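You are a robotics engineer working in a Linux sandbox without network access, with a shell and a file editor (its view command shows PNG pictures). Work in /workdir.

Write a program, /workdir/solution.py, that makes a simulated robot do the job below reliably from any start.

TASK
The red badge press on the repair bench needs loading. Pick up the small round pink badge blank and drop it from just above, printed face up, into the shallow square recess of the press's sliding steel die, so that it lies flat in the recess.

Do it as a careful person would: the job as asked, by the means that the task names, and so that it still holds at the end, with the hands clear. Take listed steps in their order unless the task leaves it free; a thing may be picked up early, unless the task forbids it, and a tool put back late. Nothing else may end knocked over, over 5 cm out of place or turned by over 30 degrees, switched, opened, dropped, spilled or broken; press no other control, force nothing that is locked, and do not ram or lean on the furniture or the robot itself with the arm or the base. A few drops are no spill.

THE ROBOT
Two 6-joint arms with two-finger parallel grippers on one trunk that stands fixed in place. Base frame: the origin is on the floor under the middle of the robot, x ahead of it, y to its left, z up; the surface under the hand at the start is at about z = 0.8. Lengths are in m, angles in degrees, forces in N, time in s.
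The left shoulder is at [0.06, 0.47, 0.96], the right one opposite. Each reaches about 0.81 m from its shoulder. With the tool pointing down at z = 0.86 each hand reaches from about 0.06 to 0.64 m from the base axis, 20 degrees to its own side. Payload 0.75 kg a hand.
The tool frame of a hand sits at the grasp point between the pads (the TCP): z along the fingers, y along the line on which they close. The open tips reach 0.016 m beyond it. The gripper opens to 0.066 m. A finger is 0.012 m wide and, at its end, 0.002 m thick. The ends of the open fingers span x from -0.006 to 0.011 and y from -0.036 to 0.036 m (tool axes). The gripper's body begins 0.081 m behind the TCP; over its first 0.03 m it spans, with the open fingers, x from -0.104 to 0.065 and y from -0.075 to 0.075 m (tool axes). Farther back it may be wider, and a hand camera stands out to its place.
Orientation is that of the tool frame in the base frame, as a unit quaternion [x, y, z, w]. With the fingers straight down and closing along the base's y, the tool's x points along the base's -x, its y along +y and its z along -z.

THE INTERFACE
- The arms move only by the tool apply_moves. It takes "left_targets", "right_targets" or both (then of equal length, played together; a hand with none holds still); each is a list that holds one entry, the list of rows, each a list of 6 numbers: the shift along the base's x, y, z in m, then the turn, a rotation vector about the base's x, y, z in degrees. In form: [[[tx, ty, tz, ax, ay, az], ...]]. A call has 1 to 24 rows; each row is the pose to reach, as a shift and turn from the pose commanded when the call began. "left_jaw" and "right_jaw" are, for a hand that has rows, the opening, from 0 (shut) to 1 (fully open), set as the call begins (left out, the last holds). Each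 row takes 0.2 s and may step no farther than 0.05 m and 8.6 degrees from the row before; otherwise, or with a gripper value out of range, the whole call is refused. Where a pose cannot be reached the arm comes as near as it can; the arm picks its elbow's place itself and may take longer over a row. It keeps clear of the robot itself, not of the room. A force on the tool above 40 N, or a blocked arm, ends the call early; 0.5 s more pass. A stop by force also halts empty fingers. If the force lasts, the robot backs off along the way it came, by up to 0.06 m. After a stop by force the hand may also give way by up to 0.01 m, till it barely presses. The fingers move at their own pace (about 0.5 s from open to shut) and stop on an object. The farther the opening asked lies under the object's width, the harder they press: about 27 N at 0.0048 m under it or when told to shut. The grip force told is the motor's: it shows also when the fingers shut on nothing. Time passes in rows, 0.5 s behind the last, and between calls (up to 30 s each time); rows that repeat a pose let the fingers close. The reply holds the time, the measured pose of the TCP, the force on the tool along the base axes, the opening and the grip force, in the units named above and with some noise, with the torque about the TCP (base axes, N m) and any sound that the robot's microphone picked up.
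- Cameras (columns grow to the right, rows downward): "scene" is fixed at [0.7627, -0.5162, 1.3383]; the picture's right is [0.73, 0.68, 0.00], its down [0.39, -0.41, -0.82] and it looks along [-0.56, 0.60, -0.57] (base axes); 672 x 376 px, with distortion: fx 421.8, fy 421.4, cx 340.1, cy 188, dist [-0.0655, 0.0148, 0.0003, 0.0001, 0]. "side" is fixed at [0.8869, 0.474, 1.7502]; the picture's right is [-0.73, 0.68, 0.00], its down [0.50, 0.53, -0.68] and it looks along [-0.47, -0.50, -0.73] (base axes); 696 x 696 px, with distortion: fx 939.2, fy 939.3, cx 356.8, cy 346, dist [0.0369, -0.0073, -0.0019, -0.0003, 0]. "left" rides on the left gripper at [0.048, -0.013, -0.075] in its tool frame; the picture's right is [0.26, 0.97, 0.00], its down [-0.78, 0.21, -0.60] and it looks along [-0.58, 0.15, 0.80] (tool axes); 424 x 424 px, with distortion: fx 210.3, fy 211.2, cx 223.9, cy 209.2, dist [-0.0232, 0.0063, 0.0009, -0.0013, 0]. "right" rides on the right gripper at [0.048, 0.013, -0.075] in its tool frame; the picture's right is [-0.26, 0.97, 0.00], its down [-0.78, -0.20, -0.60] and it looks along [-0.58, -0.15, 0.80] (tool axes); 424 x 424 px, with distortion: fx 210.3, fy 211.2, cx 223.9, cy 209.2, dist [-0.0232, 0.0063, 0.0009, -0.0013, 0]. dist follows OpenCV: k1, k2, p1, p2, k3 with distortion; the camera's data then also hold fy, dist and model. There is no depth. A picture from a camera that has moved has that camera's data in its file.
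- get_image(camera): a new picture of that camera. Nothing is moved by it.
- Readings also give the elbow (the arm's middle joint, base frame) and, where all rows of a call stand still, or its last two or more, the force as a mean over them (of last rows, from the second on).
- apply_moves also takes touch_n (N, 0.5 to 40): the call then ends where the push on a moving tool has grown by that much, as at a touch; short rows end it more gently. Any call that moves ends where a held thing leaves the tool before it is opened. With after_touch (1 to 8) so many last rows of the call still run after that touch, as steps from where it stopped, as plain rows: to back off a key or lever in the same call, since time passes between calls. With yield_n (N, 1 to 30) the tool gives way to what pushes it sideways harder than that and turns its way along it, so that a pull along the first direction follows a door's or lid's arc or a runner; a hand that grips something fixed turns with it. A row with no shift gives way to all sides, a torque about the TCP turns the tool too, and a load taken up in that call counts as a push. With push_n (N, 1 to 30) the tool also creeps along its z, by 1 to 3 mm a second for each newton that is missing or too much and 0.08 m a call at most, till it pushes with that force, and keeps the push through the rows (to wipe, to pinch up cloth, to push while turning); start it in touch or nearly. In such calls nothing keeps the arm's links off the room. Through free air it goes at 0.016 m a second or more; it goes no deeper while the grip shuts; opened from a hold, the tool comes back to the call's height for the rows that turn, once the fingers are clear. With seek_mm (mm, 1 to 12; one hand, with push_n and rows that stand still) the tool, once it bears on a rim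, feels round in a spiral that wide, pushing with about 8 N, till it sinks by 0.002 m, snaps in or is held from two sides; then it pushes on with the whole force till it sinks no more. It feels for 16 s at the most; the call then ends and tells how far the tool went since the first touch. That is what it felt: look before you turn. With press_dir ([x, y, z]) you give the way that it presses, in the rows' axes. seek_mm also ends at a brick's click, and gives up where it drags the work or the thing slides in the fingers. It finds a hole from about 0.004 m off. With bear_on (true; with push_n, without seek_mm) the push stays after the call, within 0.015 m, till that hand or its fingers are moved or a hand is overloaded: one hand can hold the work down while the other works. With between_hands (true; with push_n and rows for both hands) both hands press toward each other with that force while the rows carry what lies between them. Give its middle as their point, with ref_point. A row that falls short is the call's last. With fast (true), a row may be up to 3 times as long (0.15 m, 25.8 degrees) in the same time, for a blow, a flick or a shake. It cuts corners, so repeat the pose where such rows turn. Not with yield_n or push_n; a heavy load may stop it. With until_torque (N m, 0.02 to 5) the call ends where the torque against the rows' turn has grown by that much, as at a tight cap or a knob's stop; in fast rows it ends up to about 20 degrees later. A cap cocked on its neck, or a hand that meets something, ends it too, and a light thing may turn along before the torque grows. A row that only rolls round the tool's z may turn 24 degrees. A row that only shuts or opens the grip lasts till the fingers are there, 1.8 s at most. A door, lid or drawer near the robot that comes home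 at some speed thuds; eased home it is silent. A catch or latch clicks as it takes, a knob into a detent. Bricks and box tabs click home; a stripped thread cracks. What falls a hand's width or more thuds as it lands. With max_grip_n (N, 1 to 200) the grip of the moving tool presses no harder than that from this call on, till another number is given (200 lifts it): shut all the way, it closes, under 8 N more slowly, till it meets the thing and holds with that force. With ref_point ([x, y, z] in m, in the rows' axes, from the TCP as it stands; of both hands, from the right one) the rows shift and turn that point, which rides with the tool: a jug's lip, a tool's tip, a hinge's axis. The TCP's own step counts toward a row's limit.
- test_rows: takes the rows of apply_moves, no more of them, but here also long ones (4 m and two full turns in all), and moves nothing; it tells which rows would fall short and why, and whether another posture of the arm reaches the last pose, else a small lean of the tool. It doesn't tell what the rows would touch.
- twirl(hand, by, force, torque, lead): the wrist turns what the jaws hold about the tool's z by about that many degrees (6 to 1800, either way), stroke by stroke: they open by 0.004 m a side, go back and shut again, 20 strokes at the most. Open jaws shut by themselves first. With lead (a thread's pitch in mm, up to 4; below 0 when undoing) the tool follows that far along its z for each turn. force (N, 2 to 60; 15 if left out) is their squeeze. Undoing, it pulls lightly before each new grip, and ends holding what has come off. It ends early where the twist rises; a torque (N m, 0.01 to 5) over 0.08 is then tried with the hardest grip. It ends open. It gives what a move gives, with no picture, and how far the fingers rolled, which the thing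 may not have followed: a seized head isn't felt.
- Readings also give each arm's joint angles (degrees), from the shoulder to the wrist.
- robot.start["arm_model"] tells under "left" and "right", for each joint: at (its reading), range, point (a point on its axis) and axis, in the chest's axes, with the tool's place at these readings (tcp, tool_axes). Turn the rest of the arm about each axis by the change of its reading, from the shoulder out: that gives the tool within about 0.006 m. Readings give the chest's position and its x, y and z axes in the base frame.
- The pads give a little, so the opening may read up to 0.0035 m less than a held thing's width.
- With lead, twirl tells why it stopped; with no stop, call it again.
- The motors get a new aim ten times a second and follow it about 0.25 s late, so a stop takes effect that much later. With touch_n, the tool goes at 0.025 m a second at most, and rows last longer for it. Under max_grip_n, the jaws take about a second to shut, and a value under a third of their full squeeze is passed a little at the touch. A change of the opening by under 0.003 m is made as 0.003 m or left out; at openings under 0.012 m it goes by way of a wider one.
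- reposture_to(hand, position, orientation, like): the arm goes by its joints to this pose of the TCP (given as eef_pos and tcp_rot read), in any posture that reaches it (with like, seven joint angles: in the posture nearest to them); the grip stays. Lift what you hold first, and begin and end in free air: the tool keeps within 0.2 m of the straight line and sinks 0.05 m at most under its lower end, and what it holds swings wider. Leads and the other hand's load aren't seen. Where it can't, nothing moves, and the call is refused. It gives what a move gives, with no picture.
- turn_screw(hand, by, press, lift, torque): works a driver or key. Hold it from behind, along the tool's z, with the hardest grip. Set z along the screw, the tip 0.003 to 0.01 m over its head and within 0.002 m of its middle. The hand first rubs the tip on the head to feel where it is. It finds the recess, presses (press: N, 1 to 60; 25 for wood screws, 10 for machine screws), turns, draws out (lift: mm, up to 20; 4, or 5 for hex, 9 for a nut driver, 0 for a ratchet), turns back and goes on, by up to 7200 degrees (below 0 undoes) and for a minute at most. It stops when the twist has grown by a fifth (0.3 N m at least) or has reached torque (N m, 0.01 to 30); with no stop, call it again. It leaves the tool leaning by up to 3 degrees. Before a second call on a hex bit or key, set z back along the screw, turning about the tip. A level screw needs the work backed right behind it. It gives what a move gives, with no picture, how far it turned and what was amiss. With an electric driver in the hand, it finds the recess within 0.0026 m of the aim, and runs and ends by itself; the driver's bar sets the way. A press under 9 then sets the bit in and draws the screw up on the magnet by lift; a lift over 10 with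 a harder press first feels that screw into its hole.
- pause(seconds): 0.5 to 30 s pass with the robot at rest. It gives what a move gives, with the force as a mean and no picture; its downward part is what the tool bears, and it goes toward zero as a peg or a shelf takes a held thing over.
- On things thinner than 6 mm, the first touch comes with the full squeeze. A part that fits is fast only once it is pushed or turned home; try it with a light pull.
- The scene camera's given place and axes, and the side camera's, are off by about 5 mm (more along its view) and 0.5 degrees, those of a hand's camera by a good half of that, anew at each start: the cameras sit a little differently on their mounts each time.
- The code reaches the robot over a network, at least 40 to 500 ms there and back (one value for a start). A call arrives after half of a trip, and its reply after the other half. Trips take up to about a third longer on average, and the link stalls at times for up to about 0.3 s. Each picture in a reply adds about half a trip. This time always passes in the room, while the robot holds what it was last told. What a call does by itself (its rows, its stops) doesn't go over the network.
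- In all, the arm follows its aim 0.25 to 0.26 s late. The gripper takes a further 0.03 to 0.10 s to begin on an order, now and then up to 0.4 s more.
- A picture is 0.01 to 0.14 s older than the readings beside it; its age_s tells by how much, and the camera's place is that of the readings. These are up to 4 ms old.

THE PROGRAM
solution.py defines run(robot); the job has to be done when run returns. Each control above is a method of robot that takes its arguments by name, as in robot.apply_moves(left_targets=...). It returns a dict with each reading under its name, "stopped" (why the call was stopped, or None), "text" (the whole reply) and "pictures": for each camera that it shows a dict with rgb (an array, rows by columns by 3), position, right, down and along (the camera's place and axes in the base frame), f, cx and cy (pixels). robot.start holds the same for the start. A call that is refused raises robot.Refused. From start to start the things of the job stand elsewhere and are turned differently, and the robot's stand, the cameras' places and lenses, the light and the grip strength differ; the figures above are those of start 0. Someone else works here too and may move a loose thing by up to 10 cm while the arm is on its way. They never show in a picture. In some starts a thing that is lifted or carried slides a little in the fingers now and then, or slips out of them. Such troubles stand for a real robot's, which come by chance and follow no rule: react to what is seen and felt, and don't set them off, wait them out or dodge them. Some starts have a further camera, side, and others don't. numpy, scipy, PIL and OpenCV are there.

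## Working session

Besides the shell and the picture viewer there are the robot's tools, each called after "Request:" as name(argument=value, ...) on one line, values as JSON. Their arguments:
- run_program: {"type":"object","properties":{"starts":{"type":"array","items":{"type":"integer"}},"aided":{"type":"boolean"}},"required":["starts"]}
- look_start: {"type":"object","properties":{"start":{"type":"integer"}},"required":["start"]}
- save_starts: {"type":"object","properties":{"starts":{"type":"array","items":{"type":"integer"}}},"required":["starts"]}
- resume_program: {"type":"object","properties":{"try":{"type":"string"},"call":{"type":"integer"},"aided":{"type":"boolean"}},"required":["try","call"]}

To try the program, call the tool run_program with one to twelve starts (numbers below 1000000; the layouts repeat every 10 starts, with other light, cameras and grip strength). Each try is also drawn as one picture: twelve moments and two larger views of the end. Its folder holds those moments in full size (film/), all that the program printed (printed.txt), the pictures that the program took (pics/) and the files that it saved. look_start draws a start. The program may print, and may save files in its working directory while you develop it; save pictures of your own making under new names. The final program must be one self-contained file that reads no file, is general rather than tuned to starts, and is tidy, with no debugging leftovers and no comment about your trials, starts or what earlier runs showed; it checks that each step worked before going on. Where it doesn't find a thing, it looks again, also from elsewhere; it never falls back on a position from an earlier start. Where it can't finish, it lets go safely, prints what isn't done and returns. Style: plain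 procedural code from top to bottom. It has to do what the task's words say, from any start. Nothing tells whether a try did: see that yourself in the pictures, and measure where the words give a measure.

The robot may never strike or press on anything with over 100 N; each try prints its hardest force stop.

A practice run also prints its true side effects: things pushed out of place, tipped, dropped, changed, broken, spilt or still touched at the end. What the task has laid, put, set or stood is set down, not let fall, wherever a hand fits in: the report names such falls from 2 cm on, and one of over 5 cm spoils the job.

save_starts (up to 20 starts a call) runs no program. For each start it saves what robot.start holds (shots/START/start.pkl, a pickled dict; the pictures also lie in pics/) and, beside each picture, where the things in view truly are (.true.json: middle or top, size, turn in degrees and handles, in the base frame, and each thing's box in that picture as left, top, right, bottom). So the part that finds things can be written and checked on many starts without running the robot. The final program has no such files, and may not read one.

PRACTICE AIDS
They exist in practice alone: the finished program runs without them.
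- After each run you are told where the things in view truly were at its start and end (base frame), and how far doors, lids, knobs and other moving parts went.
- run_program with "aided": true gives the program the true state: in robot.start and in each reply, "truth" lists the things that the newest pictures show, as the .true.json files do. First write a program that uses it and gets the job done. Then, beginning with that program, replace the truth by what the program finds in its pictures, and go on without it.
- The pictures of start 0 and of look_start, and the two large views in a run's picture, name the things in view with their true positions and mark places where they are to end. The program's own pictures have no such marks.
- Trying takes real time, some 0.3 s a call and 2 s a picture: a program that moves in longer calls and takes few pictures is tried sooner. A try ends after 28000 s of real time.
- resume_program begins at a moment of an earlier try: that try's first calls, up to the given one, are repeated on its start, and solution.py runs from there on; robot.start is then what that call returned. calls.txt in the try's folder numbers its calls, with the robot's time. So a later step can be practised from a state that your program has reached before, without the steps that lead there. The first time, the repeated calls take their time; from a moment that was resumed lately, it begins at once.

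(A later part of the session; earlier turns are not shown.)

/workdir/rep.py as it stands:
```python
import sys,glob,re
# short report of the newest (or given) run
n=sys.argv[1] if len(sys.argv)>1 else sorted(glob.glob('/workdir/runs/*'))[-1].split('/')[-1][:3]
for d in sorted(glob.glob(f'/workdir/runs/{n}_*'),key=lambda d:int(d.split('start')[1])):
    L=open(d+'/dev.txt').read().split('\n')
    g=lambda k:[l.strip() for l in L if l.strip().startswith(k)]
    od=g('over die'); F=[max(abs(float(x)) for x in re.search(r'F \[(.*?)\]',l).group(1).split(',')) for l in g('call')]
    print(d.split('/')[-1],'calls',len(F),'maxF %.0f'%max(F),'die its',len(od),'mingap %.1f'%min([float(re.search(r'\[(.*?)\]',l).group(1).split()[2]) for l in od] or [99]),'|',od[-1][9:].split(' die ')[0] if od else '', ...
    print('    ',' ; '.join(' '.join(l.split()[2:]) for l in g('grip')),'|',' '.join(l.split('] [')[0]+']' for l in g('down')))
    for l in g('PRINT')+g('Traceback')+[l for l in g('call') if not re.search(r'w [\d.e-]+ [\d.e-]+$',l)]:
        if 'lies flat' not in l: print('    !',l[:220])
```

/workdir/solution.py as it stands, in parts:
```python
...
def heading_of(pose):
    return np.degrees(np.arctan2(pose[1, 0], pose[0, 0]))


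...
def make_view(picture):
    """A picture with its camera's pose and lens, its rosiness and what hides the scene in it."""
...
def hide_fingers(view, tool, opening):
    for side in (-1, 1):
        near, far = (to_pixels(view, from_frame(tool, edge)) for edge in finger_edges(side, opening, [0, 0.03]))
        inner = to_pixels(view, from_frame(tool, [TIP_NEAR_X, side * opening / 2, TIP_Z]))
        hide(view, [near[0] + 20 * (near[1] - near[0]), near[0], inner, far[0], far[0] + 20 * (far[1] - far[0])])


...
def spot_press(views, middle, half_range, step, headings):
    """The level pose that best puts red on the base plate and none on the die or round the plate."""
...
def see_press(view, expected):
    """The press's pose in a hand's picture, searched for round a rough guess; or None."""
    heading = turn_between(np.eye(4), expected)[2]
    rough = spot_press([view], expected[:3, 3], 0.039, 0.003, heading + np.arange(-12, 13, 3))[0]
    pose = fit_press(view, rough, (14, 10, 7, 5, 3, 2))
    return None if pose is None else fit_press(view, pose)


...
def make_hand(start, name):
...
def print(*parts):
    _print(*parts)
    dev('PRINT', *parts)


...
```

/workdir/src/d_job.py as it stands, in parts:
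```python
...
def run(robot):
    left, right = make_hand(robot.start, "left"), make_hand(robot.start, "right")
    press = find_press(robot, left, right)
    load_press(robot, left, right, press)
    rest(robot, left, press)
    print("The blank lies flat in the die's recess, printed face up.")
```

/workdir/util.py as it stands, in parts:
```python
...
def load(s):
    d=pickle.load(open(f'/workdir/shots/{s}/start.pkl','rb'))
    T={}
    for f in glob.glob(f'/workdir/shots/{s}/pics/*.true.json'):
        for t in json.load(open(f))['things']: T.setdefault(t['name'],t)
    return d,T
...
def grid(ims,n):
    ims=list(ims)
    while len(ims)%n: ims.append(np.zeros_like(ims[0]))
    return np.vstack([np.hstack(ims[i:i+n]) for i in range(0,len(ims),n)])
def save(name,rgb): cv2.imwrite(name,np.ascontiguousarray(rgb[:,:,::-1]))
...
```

```bash
cd /workdir && python rep.py
```

```text
013_start1 calls 32 maxF 13 die its 5 mingap 3.1 | [-0.24 -0.21  3.12] tilt 0.7626 | lies [-0.24 -0.73 -2.9 ] [0.14 0.05]
     0.04714 right 22.2 0 ; 0.03023 left -33.99 0 | down [-0.91  0.67 -0.06] down [ 1.07 -0.06 -0.46]
013_start2 calls 47 maxF 18 die its 17 mingap 0.8 | [-0.12 -0.34  2.96] tilt 1.744 | lies [ 0.21 -0.33 -2.94] [ 0.06 -0.05]
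     0.1447 right 15.96 0 ; 0.01943 left -33.23 0 | down [-1.59 -0.35  0.13] down [ 0.94  0.57 -0.07]
013_start4 calls 36 maxF 25 die its 6 mingap 1.3 | [-0.29  0.08  3.82] tilt 0.168 | lies [ 0.11  0.45 -2.93] [ 0.18 -0.04]
     0.02805 right 24.43 21 ; 0.01557 left -28 0 | down [ 0.62 -1.23 -0.61] down [-1.57 -0.66 -0.45]
013_start5 calls 25 maxF 27 die its 6 mingap 2.9 | [-0.3   0.12  3.23] tilt 1.827 | lies [ 0.19 -0.04 -3.  ] [-0.44 -0.03]
     0.07944 left -46.91 12 | down [-0.27  0.68 -3.97] down [ 0.27  1.77 -0.78]
013_start7 calls 2 maxF 5 die its 0 mingap 99.0 |  |
      | 
    ! Traceback (most recent call last):
```

```bash
cd /workdir && head -8 runs/013_start7/dev.txt | cut -c1-220; grep -E "over die|^follow" runs/013_start2/dev.txt | tail -24 | cut -c1-190; wc -l src/*
```

```text
   call 1 t 4.1 F [-3.7, -3.2, -0.4] w 0.066 0.2  
follow right 14 at [ 259.4 -321.2  969.6] miss [ 0.7  1.3 -9.6] q [ 0.89  1.41  0.7  -0.98 -1.4   1.37] drv [-1.   -1.    1.    0.63 -1.   -1.  ] sag [0. 0. 0. 0. 0. 0.] slk [0.17 1.2  0.3  0.15 0.2  0.15]
   call 2 t 8.6 F [-1.3, 2.5, -4.7] w 0.066 0  
follow left 16 at [198.  220.2 918. ] miss [ 2. -4.  2.] q [-0.05  0.32 -0.79  0.14  0.01 -0.12] drv [-0.    1.    1.    0.04 -1.   -0.09] sag [0. 0. 0. 0. 0. 0.] slk [0.17 1.2  0.3  0.15 0.2  0.15]
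rough press [631. 175. 840.] 19 0.5777
go_to rooms [ 0.   28.36 10.24]
Traceback (most recent call last):
  File "solution.py", line 930, in run
follow left 3 at [299.3 -12.3 819.8] miss [ 0.06  0.2  -1.74] q [-0.07  0.13  0.12  0.17 -0.23 -0.14] drv [ 0.38  1.    1.   -0.39 -1.   -1.  ] sag [ 0.28  0.5  -1.28 -0.6   0.63  0.41] slk 
follow left 4 at [299.4  -9.3 829.9] miss [ 1.5 -2.1  9.9] q [-0.   -1.13  0.13 -0.08 -0.23  0.16] drv [ 0.   -1.   -1.   -0.49  1.    1.  ] sag [ 0.28  0.5  -1.28 -0.6   0.63  0.41] slk [0.
follow left 19 at [334.9 100.9 870.4] miss [ 0.76  2.87 -5.59] q [-0.61  0.4   0.51  0.83 -0.5  -0.79] drv [-1.   -1.   -1.    0.02  1.   -1.  ] sag [ 0.28 -0.24 -1.19 -0.66  0.48  0.52] slk
  over die [-73.42  -5.72  12.11] tilt 4.877 die [403.58 110.31 838.32] [-3.17  2.9   3.42]
follow left 10 at [411.  113.4 867.4] miss [-2.33 -1.61 -2.52] q [ 0.22  0.35 -0.1   0.27  0.14  0.33] drv [-1.  1. -1.  1.  1. -1.] sag [-0.12  0.02 -0.86 -0.12  0.15  0.  ] slk [0.3  0.86 
  over die [-0.13  5.52  9.24] tilt 0.4608 die [406.62 106.45 842.88] [-3.7   2.46  2.93]
  over die [ 0.89 -0.71  6.39] tilt 1.515 die [406.81 106.75 842.61] [-3.68  2.45  3.01]
  over die [ 0.13 -0.78  4.5 ] tilt 1.545 die [406.72 106.79 842.69] [-3.59  2.48  3.06]
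  over die [0.41 0.43 2.25] tilt 1.611 die [406.83 107.09 842.68] [-3.77  2.51  3.01]
  over die [0.59 0.24 2.32] tilt 1.617 die [406.83 107.06 842.81] [-3.75  2.53  3.  ]
  over die [-0.12 -0.46  2.36] tilt 1.675 die [406.83 107.   842.79] [-3.68  2.44  2.97]
  over die [-0.18  1.17  0.75] tilt 1.509 die [406.91 107.   842.71] [-3.65  2.43  3.2 ]
  over die [-0.46  1.38  1.29] tilt 1.432 die [406.86 107.1  842.66] [-3.59  2.46  3.23]
  over die [ 1.21 -0.51  3.3 ] tilt 1.852 die [406.85 106.88 842.62] [-3.65  2.56  3.03]
  over die [ 0.56 -1.    3.22] tilt 1.882 die [406.88 106.82 842.72] [-3.6   2.55  3.01]
  over die [ 0.19 -0.87  3.73] tilt 1.823 die [406.79 106.79 842.68] [-3.57  2.43  3.05]
  over die [ 0.09 -0.79  4.67] tilt 1.705 die [406.72 106.85 842.66] [-3.62  2.49  3.07]
  over die [ 1.53 -1.6   4.75] tilt 2.053 die [406.79 106.71 842.69] [-3.65  2.55  3.1 ]
  over die [-0.74  0.54  0.79] tilt 1.736 die [406.74 106.88 842.6 ] [-3.66  2.39  3.13]
  over die [0.56 0.75 2.79] tilt 1.714 die [406.87 106.76 842.88] [-3.77  2.41  3.12]
  over die [-0.12 -0.34  2.96] tilt 1.744 die [406.68 107.08 842.6 ] [-3.7   2.44  3.12]
follow left 4 at [412.4 108.1 877.8] miss [-0.8 -0.2  3.9] q [-0.02 -0.5   0.11  0.26  0.17 -0.55] drv [ 0.   -1.   -1.   -0.57  1.    1.  ] sag [ 0.1   0.33 -1.11 -0.19  0.45  0.47] slk [0.
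follow left 5 at [397.1 105.6 890.3] miss [-0.32  1.2  -0.3 ] q [-0.   -0.19  0.39 -0.17 -0.19  0.01] drv [ 0.    1.    1.    0.01 -1.   -0.03] sag [ 0.08 -0.   -1.04 -0.02  0.56  0.11] slk 
follow left 20 at [198.  215.6 930.4] miss [ -1.45   2.25 -10.4 ] q [-0.2   1.19  0.95  0.4  -1.07 -0.43] drv [-1.   -1.    1.   -0.02  1.   -1.  ] sag [ 0.08 -0.12 -0.79 -0.13  0.43  0.11] 
  150 src/a_head.py
  285 src/b_vision.py
  153 src/c_arms.py
  293 src/d_job.py
   56 src/z_dev.py
  937 total
```

View /workdir/runs/013_start7/film.png

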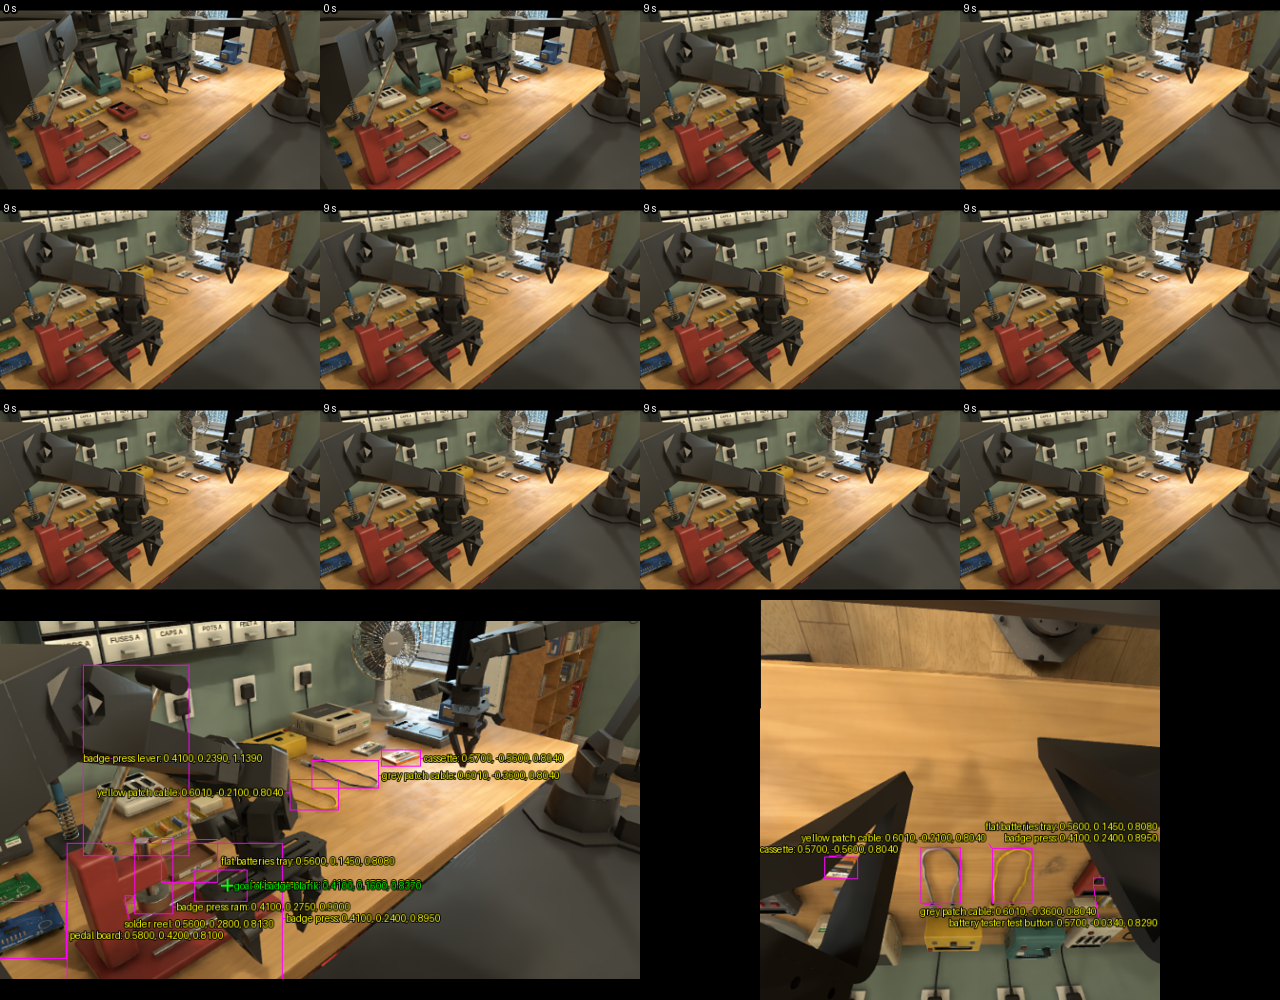

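```bash
cd /workdir && cat > t6.py <<'EOF'
from util import *
import time
exec(open('solution.py').read())
def rough(vs):
    P,sc=spot_press(vs,(0.45,0.1),0.3,0.015,np.arange(-30,31,15)); return spot_press(vs,P[:3,3],0.024,0.004,heading_of(P)+np.arange(-12,13,4))
ims=[]
for s in range(40):
    d,T=load(s); c=np.array(T['badge press die cup']['top']); o=''
    V={k:make_view(p) for k,p in d['pictures'].items()}
    for h in('left','right'):
        H=make_hand(d,h); V[h]['pose']=H['pose']@H['mount']; hide_fingers(V[h],H['pose'],0.066)
    f=lambda P:'%4.0f %4.0f %3.0f'%(*((P[:2,3]-c[:2])*1000),heading_of(P))
    for ks in (['scene'],['side'],['left'],['right'],list(V)):
        if ks[0] in V: P,sc=rough([V[k] for k in ks]); o+=' |%s s%.2f'%(f(P),sc/len(ks))
        else: o+=' |'+' '*19
    P=rough([V['scene']])[0]
    for h in('left','right'):
        Q=see_press(V[h],P); o+=' || '+(f(Q) if Q is not None else '      -      ')
    print('%2d'%s,o,V['scene']['pose'][:3,3].round(2))
    if s<20: ims.append(cv2.resize(d['pictures']['scene']['rgb'],(256,144),interpolation=cv2.INTER_AREA))
save('m_a.png',grid(ims,5))
EOF
python t6.py
```

```text
 0  |   6   -2   0 s0.90 |  -1    1   0 s0.87 |  -5  -10   0 s0.91 | 191 -238   8 s0.42 |  -1  -10   0 s0.62 ||   -4   -8  -2 ||       -       [ 0.76 -0.52  1.34]
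 1  |  10   -6   0 s0.89 |  -5   -3   0 s0.68 | -31  -10  -4 s0.79 | 172 -257  -3 s0.46 |  -1   -2  -4 s0.42 ||  -19  -11  -4 ||       -       [-0.17  0.42  1.31]
 2  |  -5   -6   0 s0.96 |  -1    1   4 s0.77 | -16  -10   4 s0.91 | 153 -269 -30 s0.47 |  -5   -6   0 s0.55 ||  -13   -8   2 ||       -       [ 0.71 -0.41  1.48]
 3  |   6    5   4 s0.69 |  -1    5   0 s0.87 |   6   -2  -4 s0.77 | 186 -261   4 s0.44 |   3   -7   4 s0.57 ||    1   -6  -2 ||    1  -10  -0 [0.8  0.23 1.37]
 4  |   5  -10   0 s1.00 |-130  -10 -34 s0.62 |   5  -10   0 s0.63 | 152 -261  -3 s0.43 |   1   -6   0 s0.61 ||    2   -4  -4 ||   -5   -2  -3 [ 0.67 -0.24  1.53]
 5  |  -9   -3   0 s0.91 | -12   -3   0 s0.80 |  -9   -9   4 s0.87 |  81 -261 -34 s0.37 |  -9   -2   0 s0.61 ||   -8  -13   1 ||       -       [-0.09 -0.4   1.48]
 6  |  -1   -6   0 s0.64 |   3    1   0 s0.91 |  -5   16   0 s0.89 | 206 -250   8 s0.50 |  -1   -3   0 s0.61 ||    1   15   2 ||       -       [0.51 0.32 1.53]
 7  |   3    4   0 s0.87 |  -2    0   0 s0.72 |  21    4   0 s0.88 | 183 -247   4 s0.49 |   6    0   0 s0.54 ||   15    2  -1 ||   -6   -1   1 [-0.12  0.48  1.31]
 8  |   2  -24   4 s0.68 |   3    4   4 s0.98 |  21    4   0 s0.80 | 185 -262   3 s0.48 |   6    0   0 s0.52 ||   13    6  -1 ||       -       [0.6  0.5  1.37]
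 9  |   5    3   0 s0.90 |   5   -5   0 s0.77 | -14    3   0 s0.75 | 174 -241   4 s0.47 |   1   -1   0 s0.50 ||   -6    0  -1 ||  -17   -3   3 [ 0.92 -0.24  1.4 ]
10  |   6    1   4 s0.80 |  -1   -3   0 s0.99 |  -9   -6  -4 s0.95 | 185 -242   3 s0.42 |  -1   -2   0 s0.65 ||   -6   -8  -2 ||   -6    7   1 [0.68 0.32 1.51]
11  |   2    1   0 s0.87 |   3   -5   4 s0.66 | -31  -10  -3 s0.80 |  -1 -179  -4 s0.45 |   3   -6  -4 s0.48 ||  -17  -10  -4 ||    0   -7  -1 [ 0.82 -0.2   1.33]
12  |   3  -10   0 s0.89 |  -9  -10   0 s0.93 | -24  -10   4 s0.91 | 141 -265 -30 s0.51 |  -1  -10   0 s0.53 ||  -19   -9   2 ||       -       [0.83 0.58 1.72]
13  |  -5   -2   0 s0.93 |  -5    1   0 s0.89 |  -2    5  -4 s0.85 | 175 -265   0 s0.49 |  -1    1   0 s0.65 ||    2    3  -1 ||       -       [ 0.73 -0.28  1.38]
14  |  -6   -7   0 s0.97 |  -3  -17   0 s0.93 |   1    9   0 s0.57 | 151 -269  -4 s0.43 |  -3   -6   0 s0.61 ||       -       ||       -       [0.79 0.05 1.53]
15  |   5   -6   0 s0.80 |  -2   -6   0 s0.92 |  -6   -6   4 s0.79 | 175 -272  -3 s0.48 |  -6  -10   0 s0.56 ||   -7  -12   1 ||   13  -13   1 [0.83 0.04 1.36]
16  |  -9   -2   0 s0.98 |  -2   -5   0 s0.63 |  -1    9   0 s0.89 | 211 -246   3 s0.50 |  -1   -3   0 s0.65 ||    1   10   2 ||    5   -4   2 [ 0.67 -0.3   1.45]
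17  |  -1   -4   4 s0.84 |   3    0   0 s0.92 |   6   11   0 s0.81 |  40 -154  15 s0.44 |   3   -4   0 s0.66 ||    8   14  -0 ||   -5   -1   1 [0.77 0.26 1.46]
18  |  -1  -15   0 s0.89 |   2   -3   3 s0.71 |  25   19   0 s0.89 | 265 -161  12 s0.41 |  -1  -11   0 s0.47 ||   18   14   1 ||    4   -5  -1 [ 0.72 -0.38  1.31]
19  |  -3    6   4 s0.79 |   1   -5   0 s0.93 | -14   -1  -4 s0.86 | 188 -249  15 s0.41 |  -3   -1   0 s0.55 ||   -6   -0  -1 ||       -       [0.75 0.29 1.46]
20  |   6  -10   0 s0.87 |   2   -3   0 s0.82 |  -5  -10   0 s0.92 | 190 -235   4 s0.45 |   3   -6   0 s0.61 ||   -4   -6  -2 ||   -4    8   0 [ 0.29 -0.67  1.36]
21  | -13   -3   0 s0.90 |   3    5   0 s0.82 | -39  -14  -4 s0.91 | 167 -261  -4 s0.46 |  -1  -15   0 s0.43 ||  -29  -15  -5 ||   -0   -8  -0 [0.83 0.41 1.76]
22  |  -1    1   4 s0.76 |  -1    5   4 s0.95 | -16  -10   4 s0.90 | 149 -265 -30 s0.46 |  -9   -7   0 s0.54 ||  -13   -9   3 ||   13   -0  -3 [0.66 0.45 1.43]
23  |   3    1   0 s0.84 |  -5  -10   0 s0.92 |  -2    5   0 s0.73 | 175 -265   0 s0.49 |  -1   -2   0 s0.62 ||    3    1  -1 ||    1  -11   0 [0.64 0.3  1.52]
24  |  -6  -18   0 s0.91 |   5    9   0 s0.94 |   5   -4  -4 s0.74 |-334 -334 -42 s0.00 |   1    2   0 s0.53 ||    4   -2  -3 ||       -       [ 0.86 -1.13  1.73]
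25  |   2   -2   0 s0.84 |   3   -2   0 s0.88 |  -8  -14   4 s0.76 | 165 -284  -3 s0.37 |   3  -10   4 s0.48 ||   -9  -11   1 ||       -       [0.82 0.02 1.4 ]
26  |  -1    5   0 s0.98 |  -9   -3  -4 s0.90 |  -1    9   0 s0.89 | 198 -250   4 s0.52 |  -5    1   0 s0.71 ||    1   11   2 ||       -       [ 0.7  -0.09  1.52]
27  |  -1    0   0 s0.81 |   2    8   0 s0.86 |  10   15   0 s0.47 | 179 -247   4 s0.47 |   2   -4   0 s0.53 ||       -       ||       -       [0.81 0.26 1.45]
28  |   6   -8   0 s0.95 |  -5    0   0 s1.00 |  29    8  -4 s0.84 | 182 -259   0 s0.45 |   2    0   0 s0.64 ||   19    9   1 ||    3   -6  -1 [0.8  0.47 1.78]
29  |   1   -1   0 s0.95 |  -6   10   0 s0.95 | -10    3   0 s0.82 | 181 -241   4 s0.49 |  -6   -1   0 s0.72 ||   -7    0  -2 ||  -13    4   4 [ 0.81 -0.22  1.52]
30  |  -9    5   0 s0.91 |  -1   -6   4 s0.84 |  -9  -10  -4 s0.92 | 185 -239   3 s0.43 |  -5   -6   0 s0.65 ||   -6   -9  -2 ||       -       [ 0.87 -0.2   1.45]
31  |   3   -6   4 s0.75 |  -5  -10   0 s0.93 | -20  -10  -4 s0.89 | 178 -261   0 s0.45 |  -5   -6   0 s0.62 ||  -14   -8  -4 ||    1   -8  -1 [0.63 0.3  1.48]
32  |  -1  -10   0 s0.71 |  -1   -6   0 s0.93 | -31  -14   0 s0.92 | 149 -265 -30 s0.47 |  -1  -10   0 s0.52 ||  -21   -9   1 ||       -       [0.69 0.48 1.37]
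33  |  -9   -6   0 s1.00 |  -5   -6   0 s0.94 |   6   -2  -4 s0.81 | 179 -265   0 s0.43 |  -1   -6   0 s0.70 ||    3   -3  -2 ||    2  -12  -0 [ 0.69 -0.23  1.45]
34  |   1   -2   4 s0.84 |   1   -6   0 s0.87 |   5    1   0 s0.72 | 147 -269  -8 s0.42 |   1    2   0 s0.61 ||    4   -4  -2 ||       -       [0.8  0.25 1.47]
35  |   2  -14  -3 s0.66 |  -5   -2   0 s0.88 |  -9  -18   0 s0.92 |  22 -141   4 s0.43 |  -1  -14   4 s0.58 ||   -7  -14   1 ||       -       [0.8  0.17 1.36]
36  |   2   -6   0 s0.76 |  -5   -6   0 s0.89 |  -1    9   0 s0.95 | 228 -250   8 s0.33 |   3    1   0 s0.58 ||   -0   14   2 ||       -       [0.62 0.24 1.52]
37  |  -5   -7   0 s0.76 |  -1   -4   4 s0.90 |  14    4   0 s0.72 | 251 -205  42 s0.42 |  -1    0   0 s0.54 ||    8   -0  -1 ||   -8    0   1 [0.81 0.24 1.36]
38  |  -5    0   0 s0.69 |  -5   -8   0 s0.97 |  21    7  -4 s0.94 | 185 -262   3 s0.45 |  -1   -4   0 s0.53 ||   19   12   0 ||    5   -7  -2 [0.03 0.35 1.53]
39  | -10  -16   0 s0.81 |   9  -12   0 s0.87 | -14    3   0 s0.69 |  99 -249 -26 s0.41 | -10  -17   0 s0.45 ||   -7   -0  -1 ||  -18   -1   5 [0.9  0.19 1.39]
```

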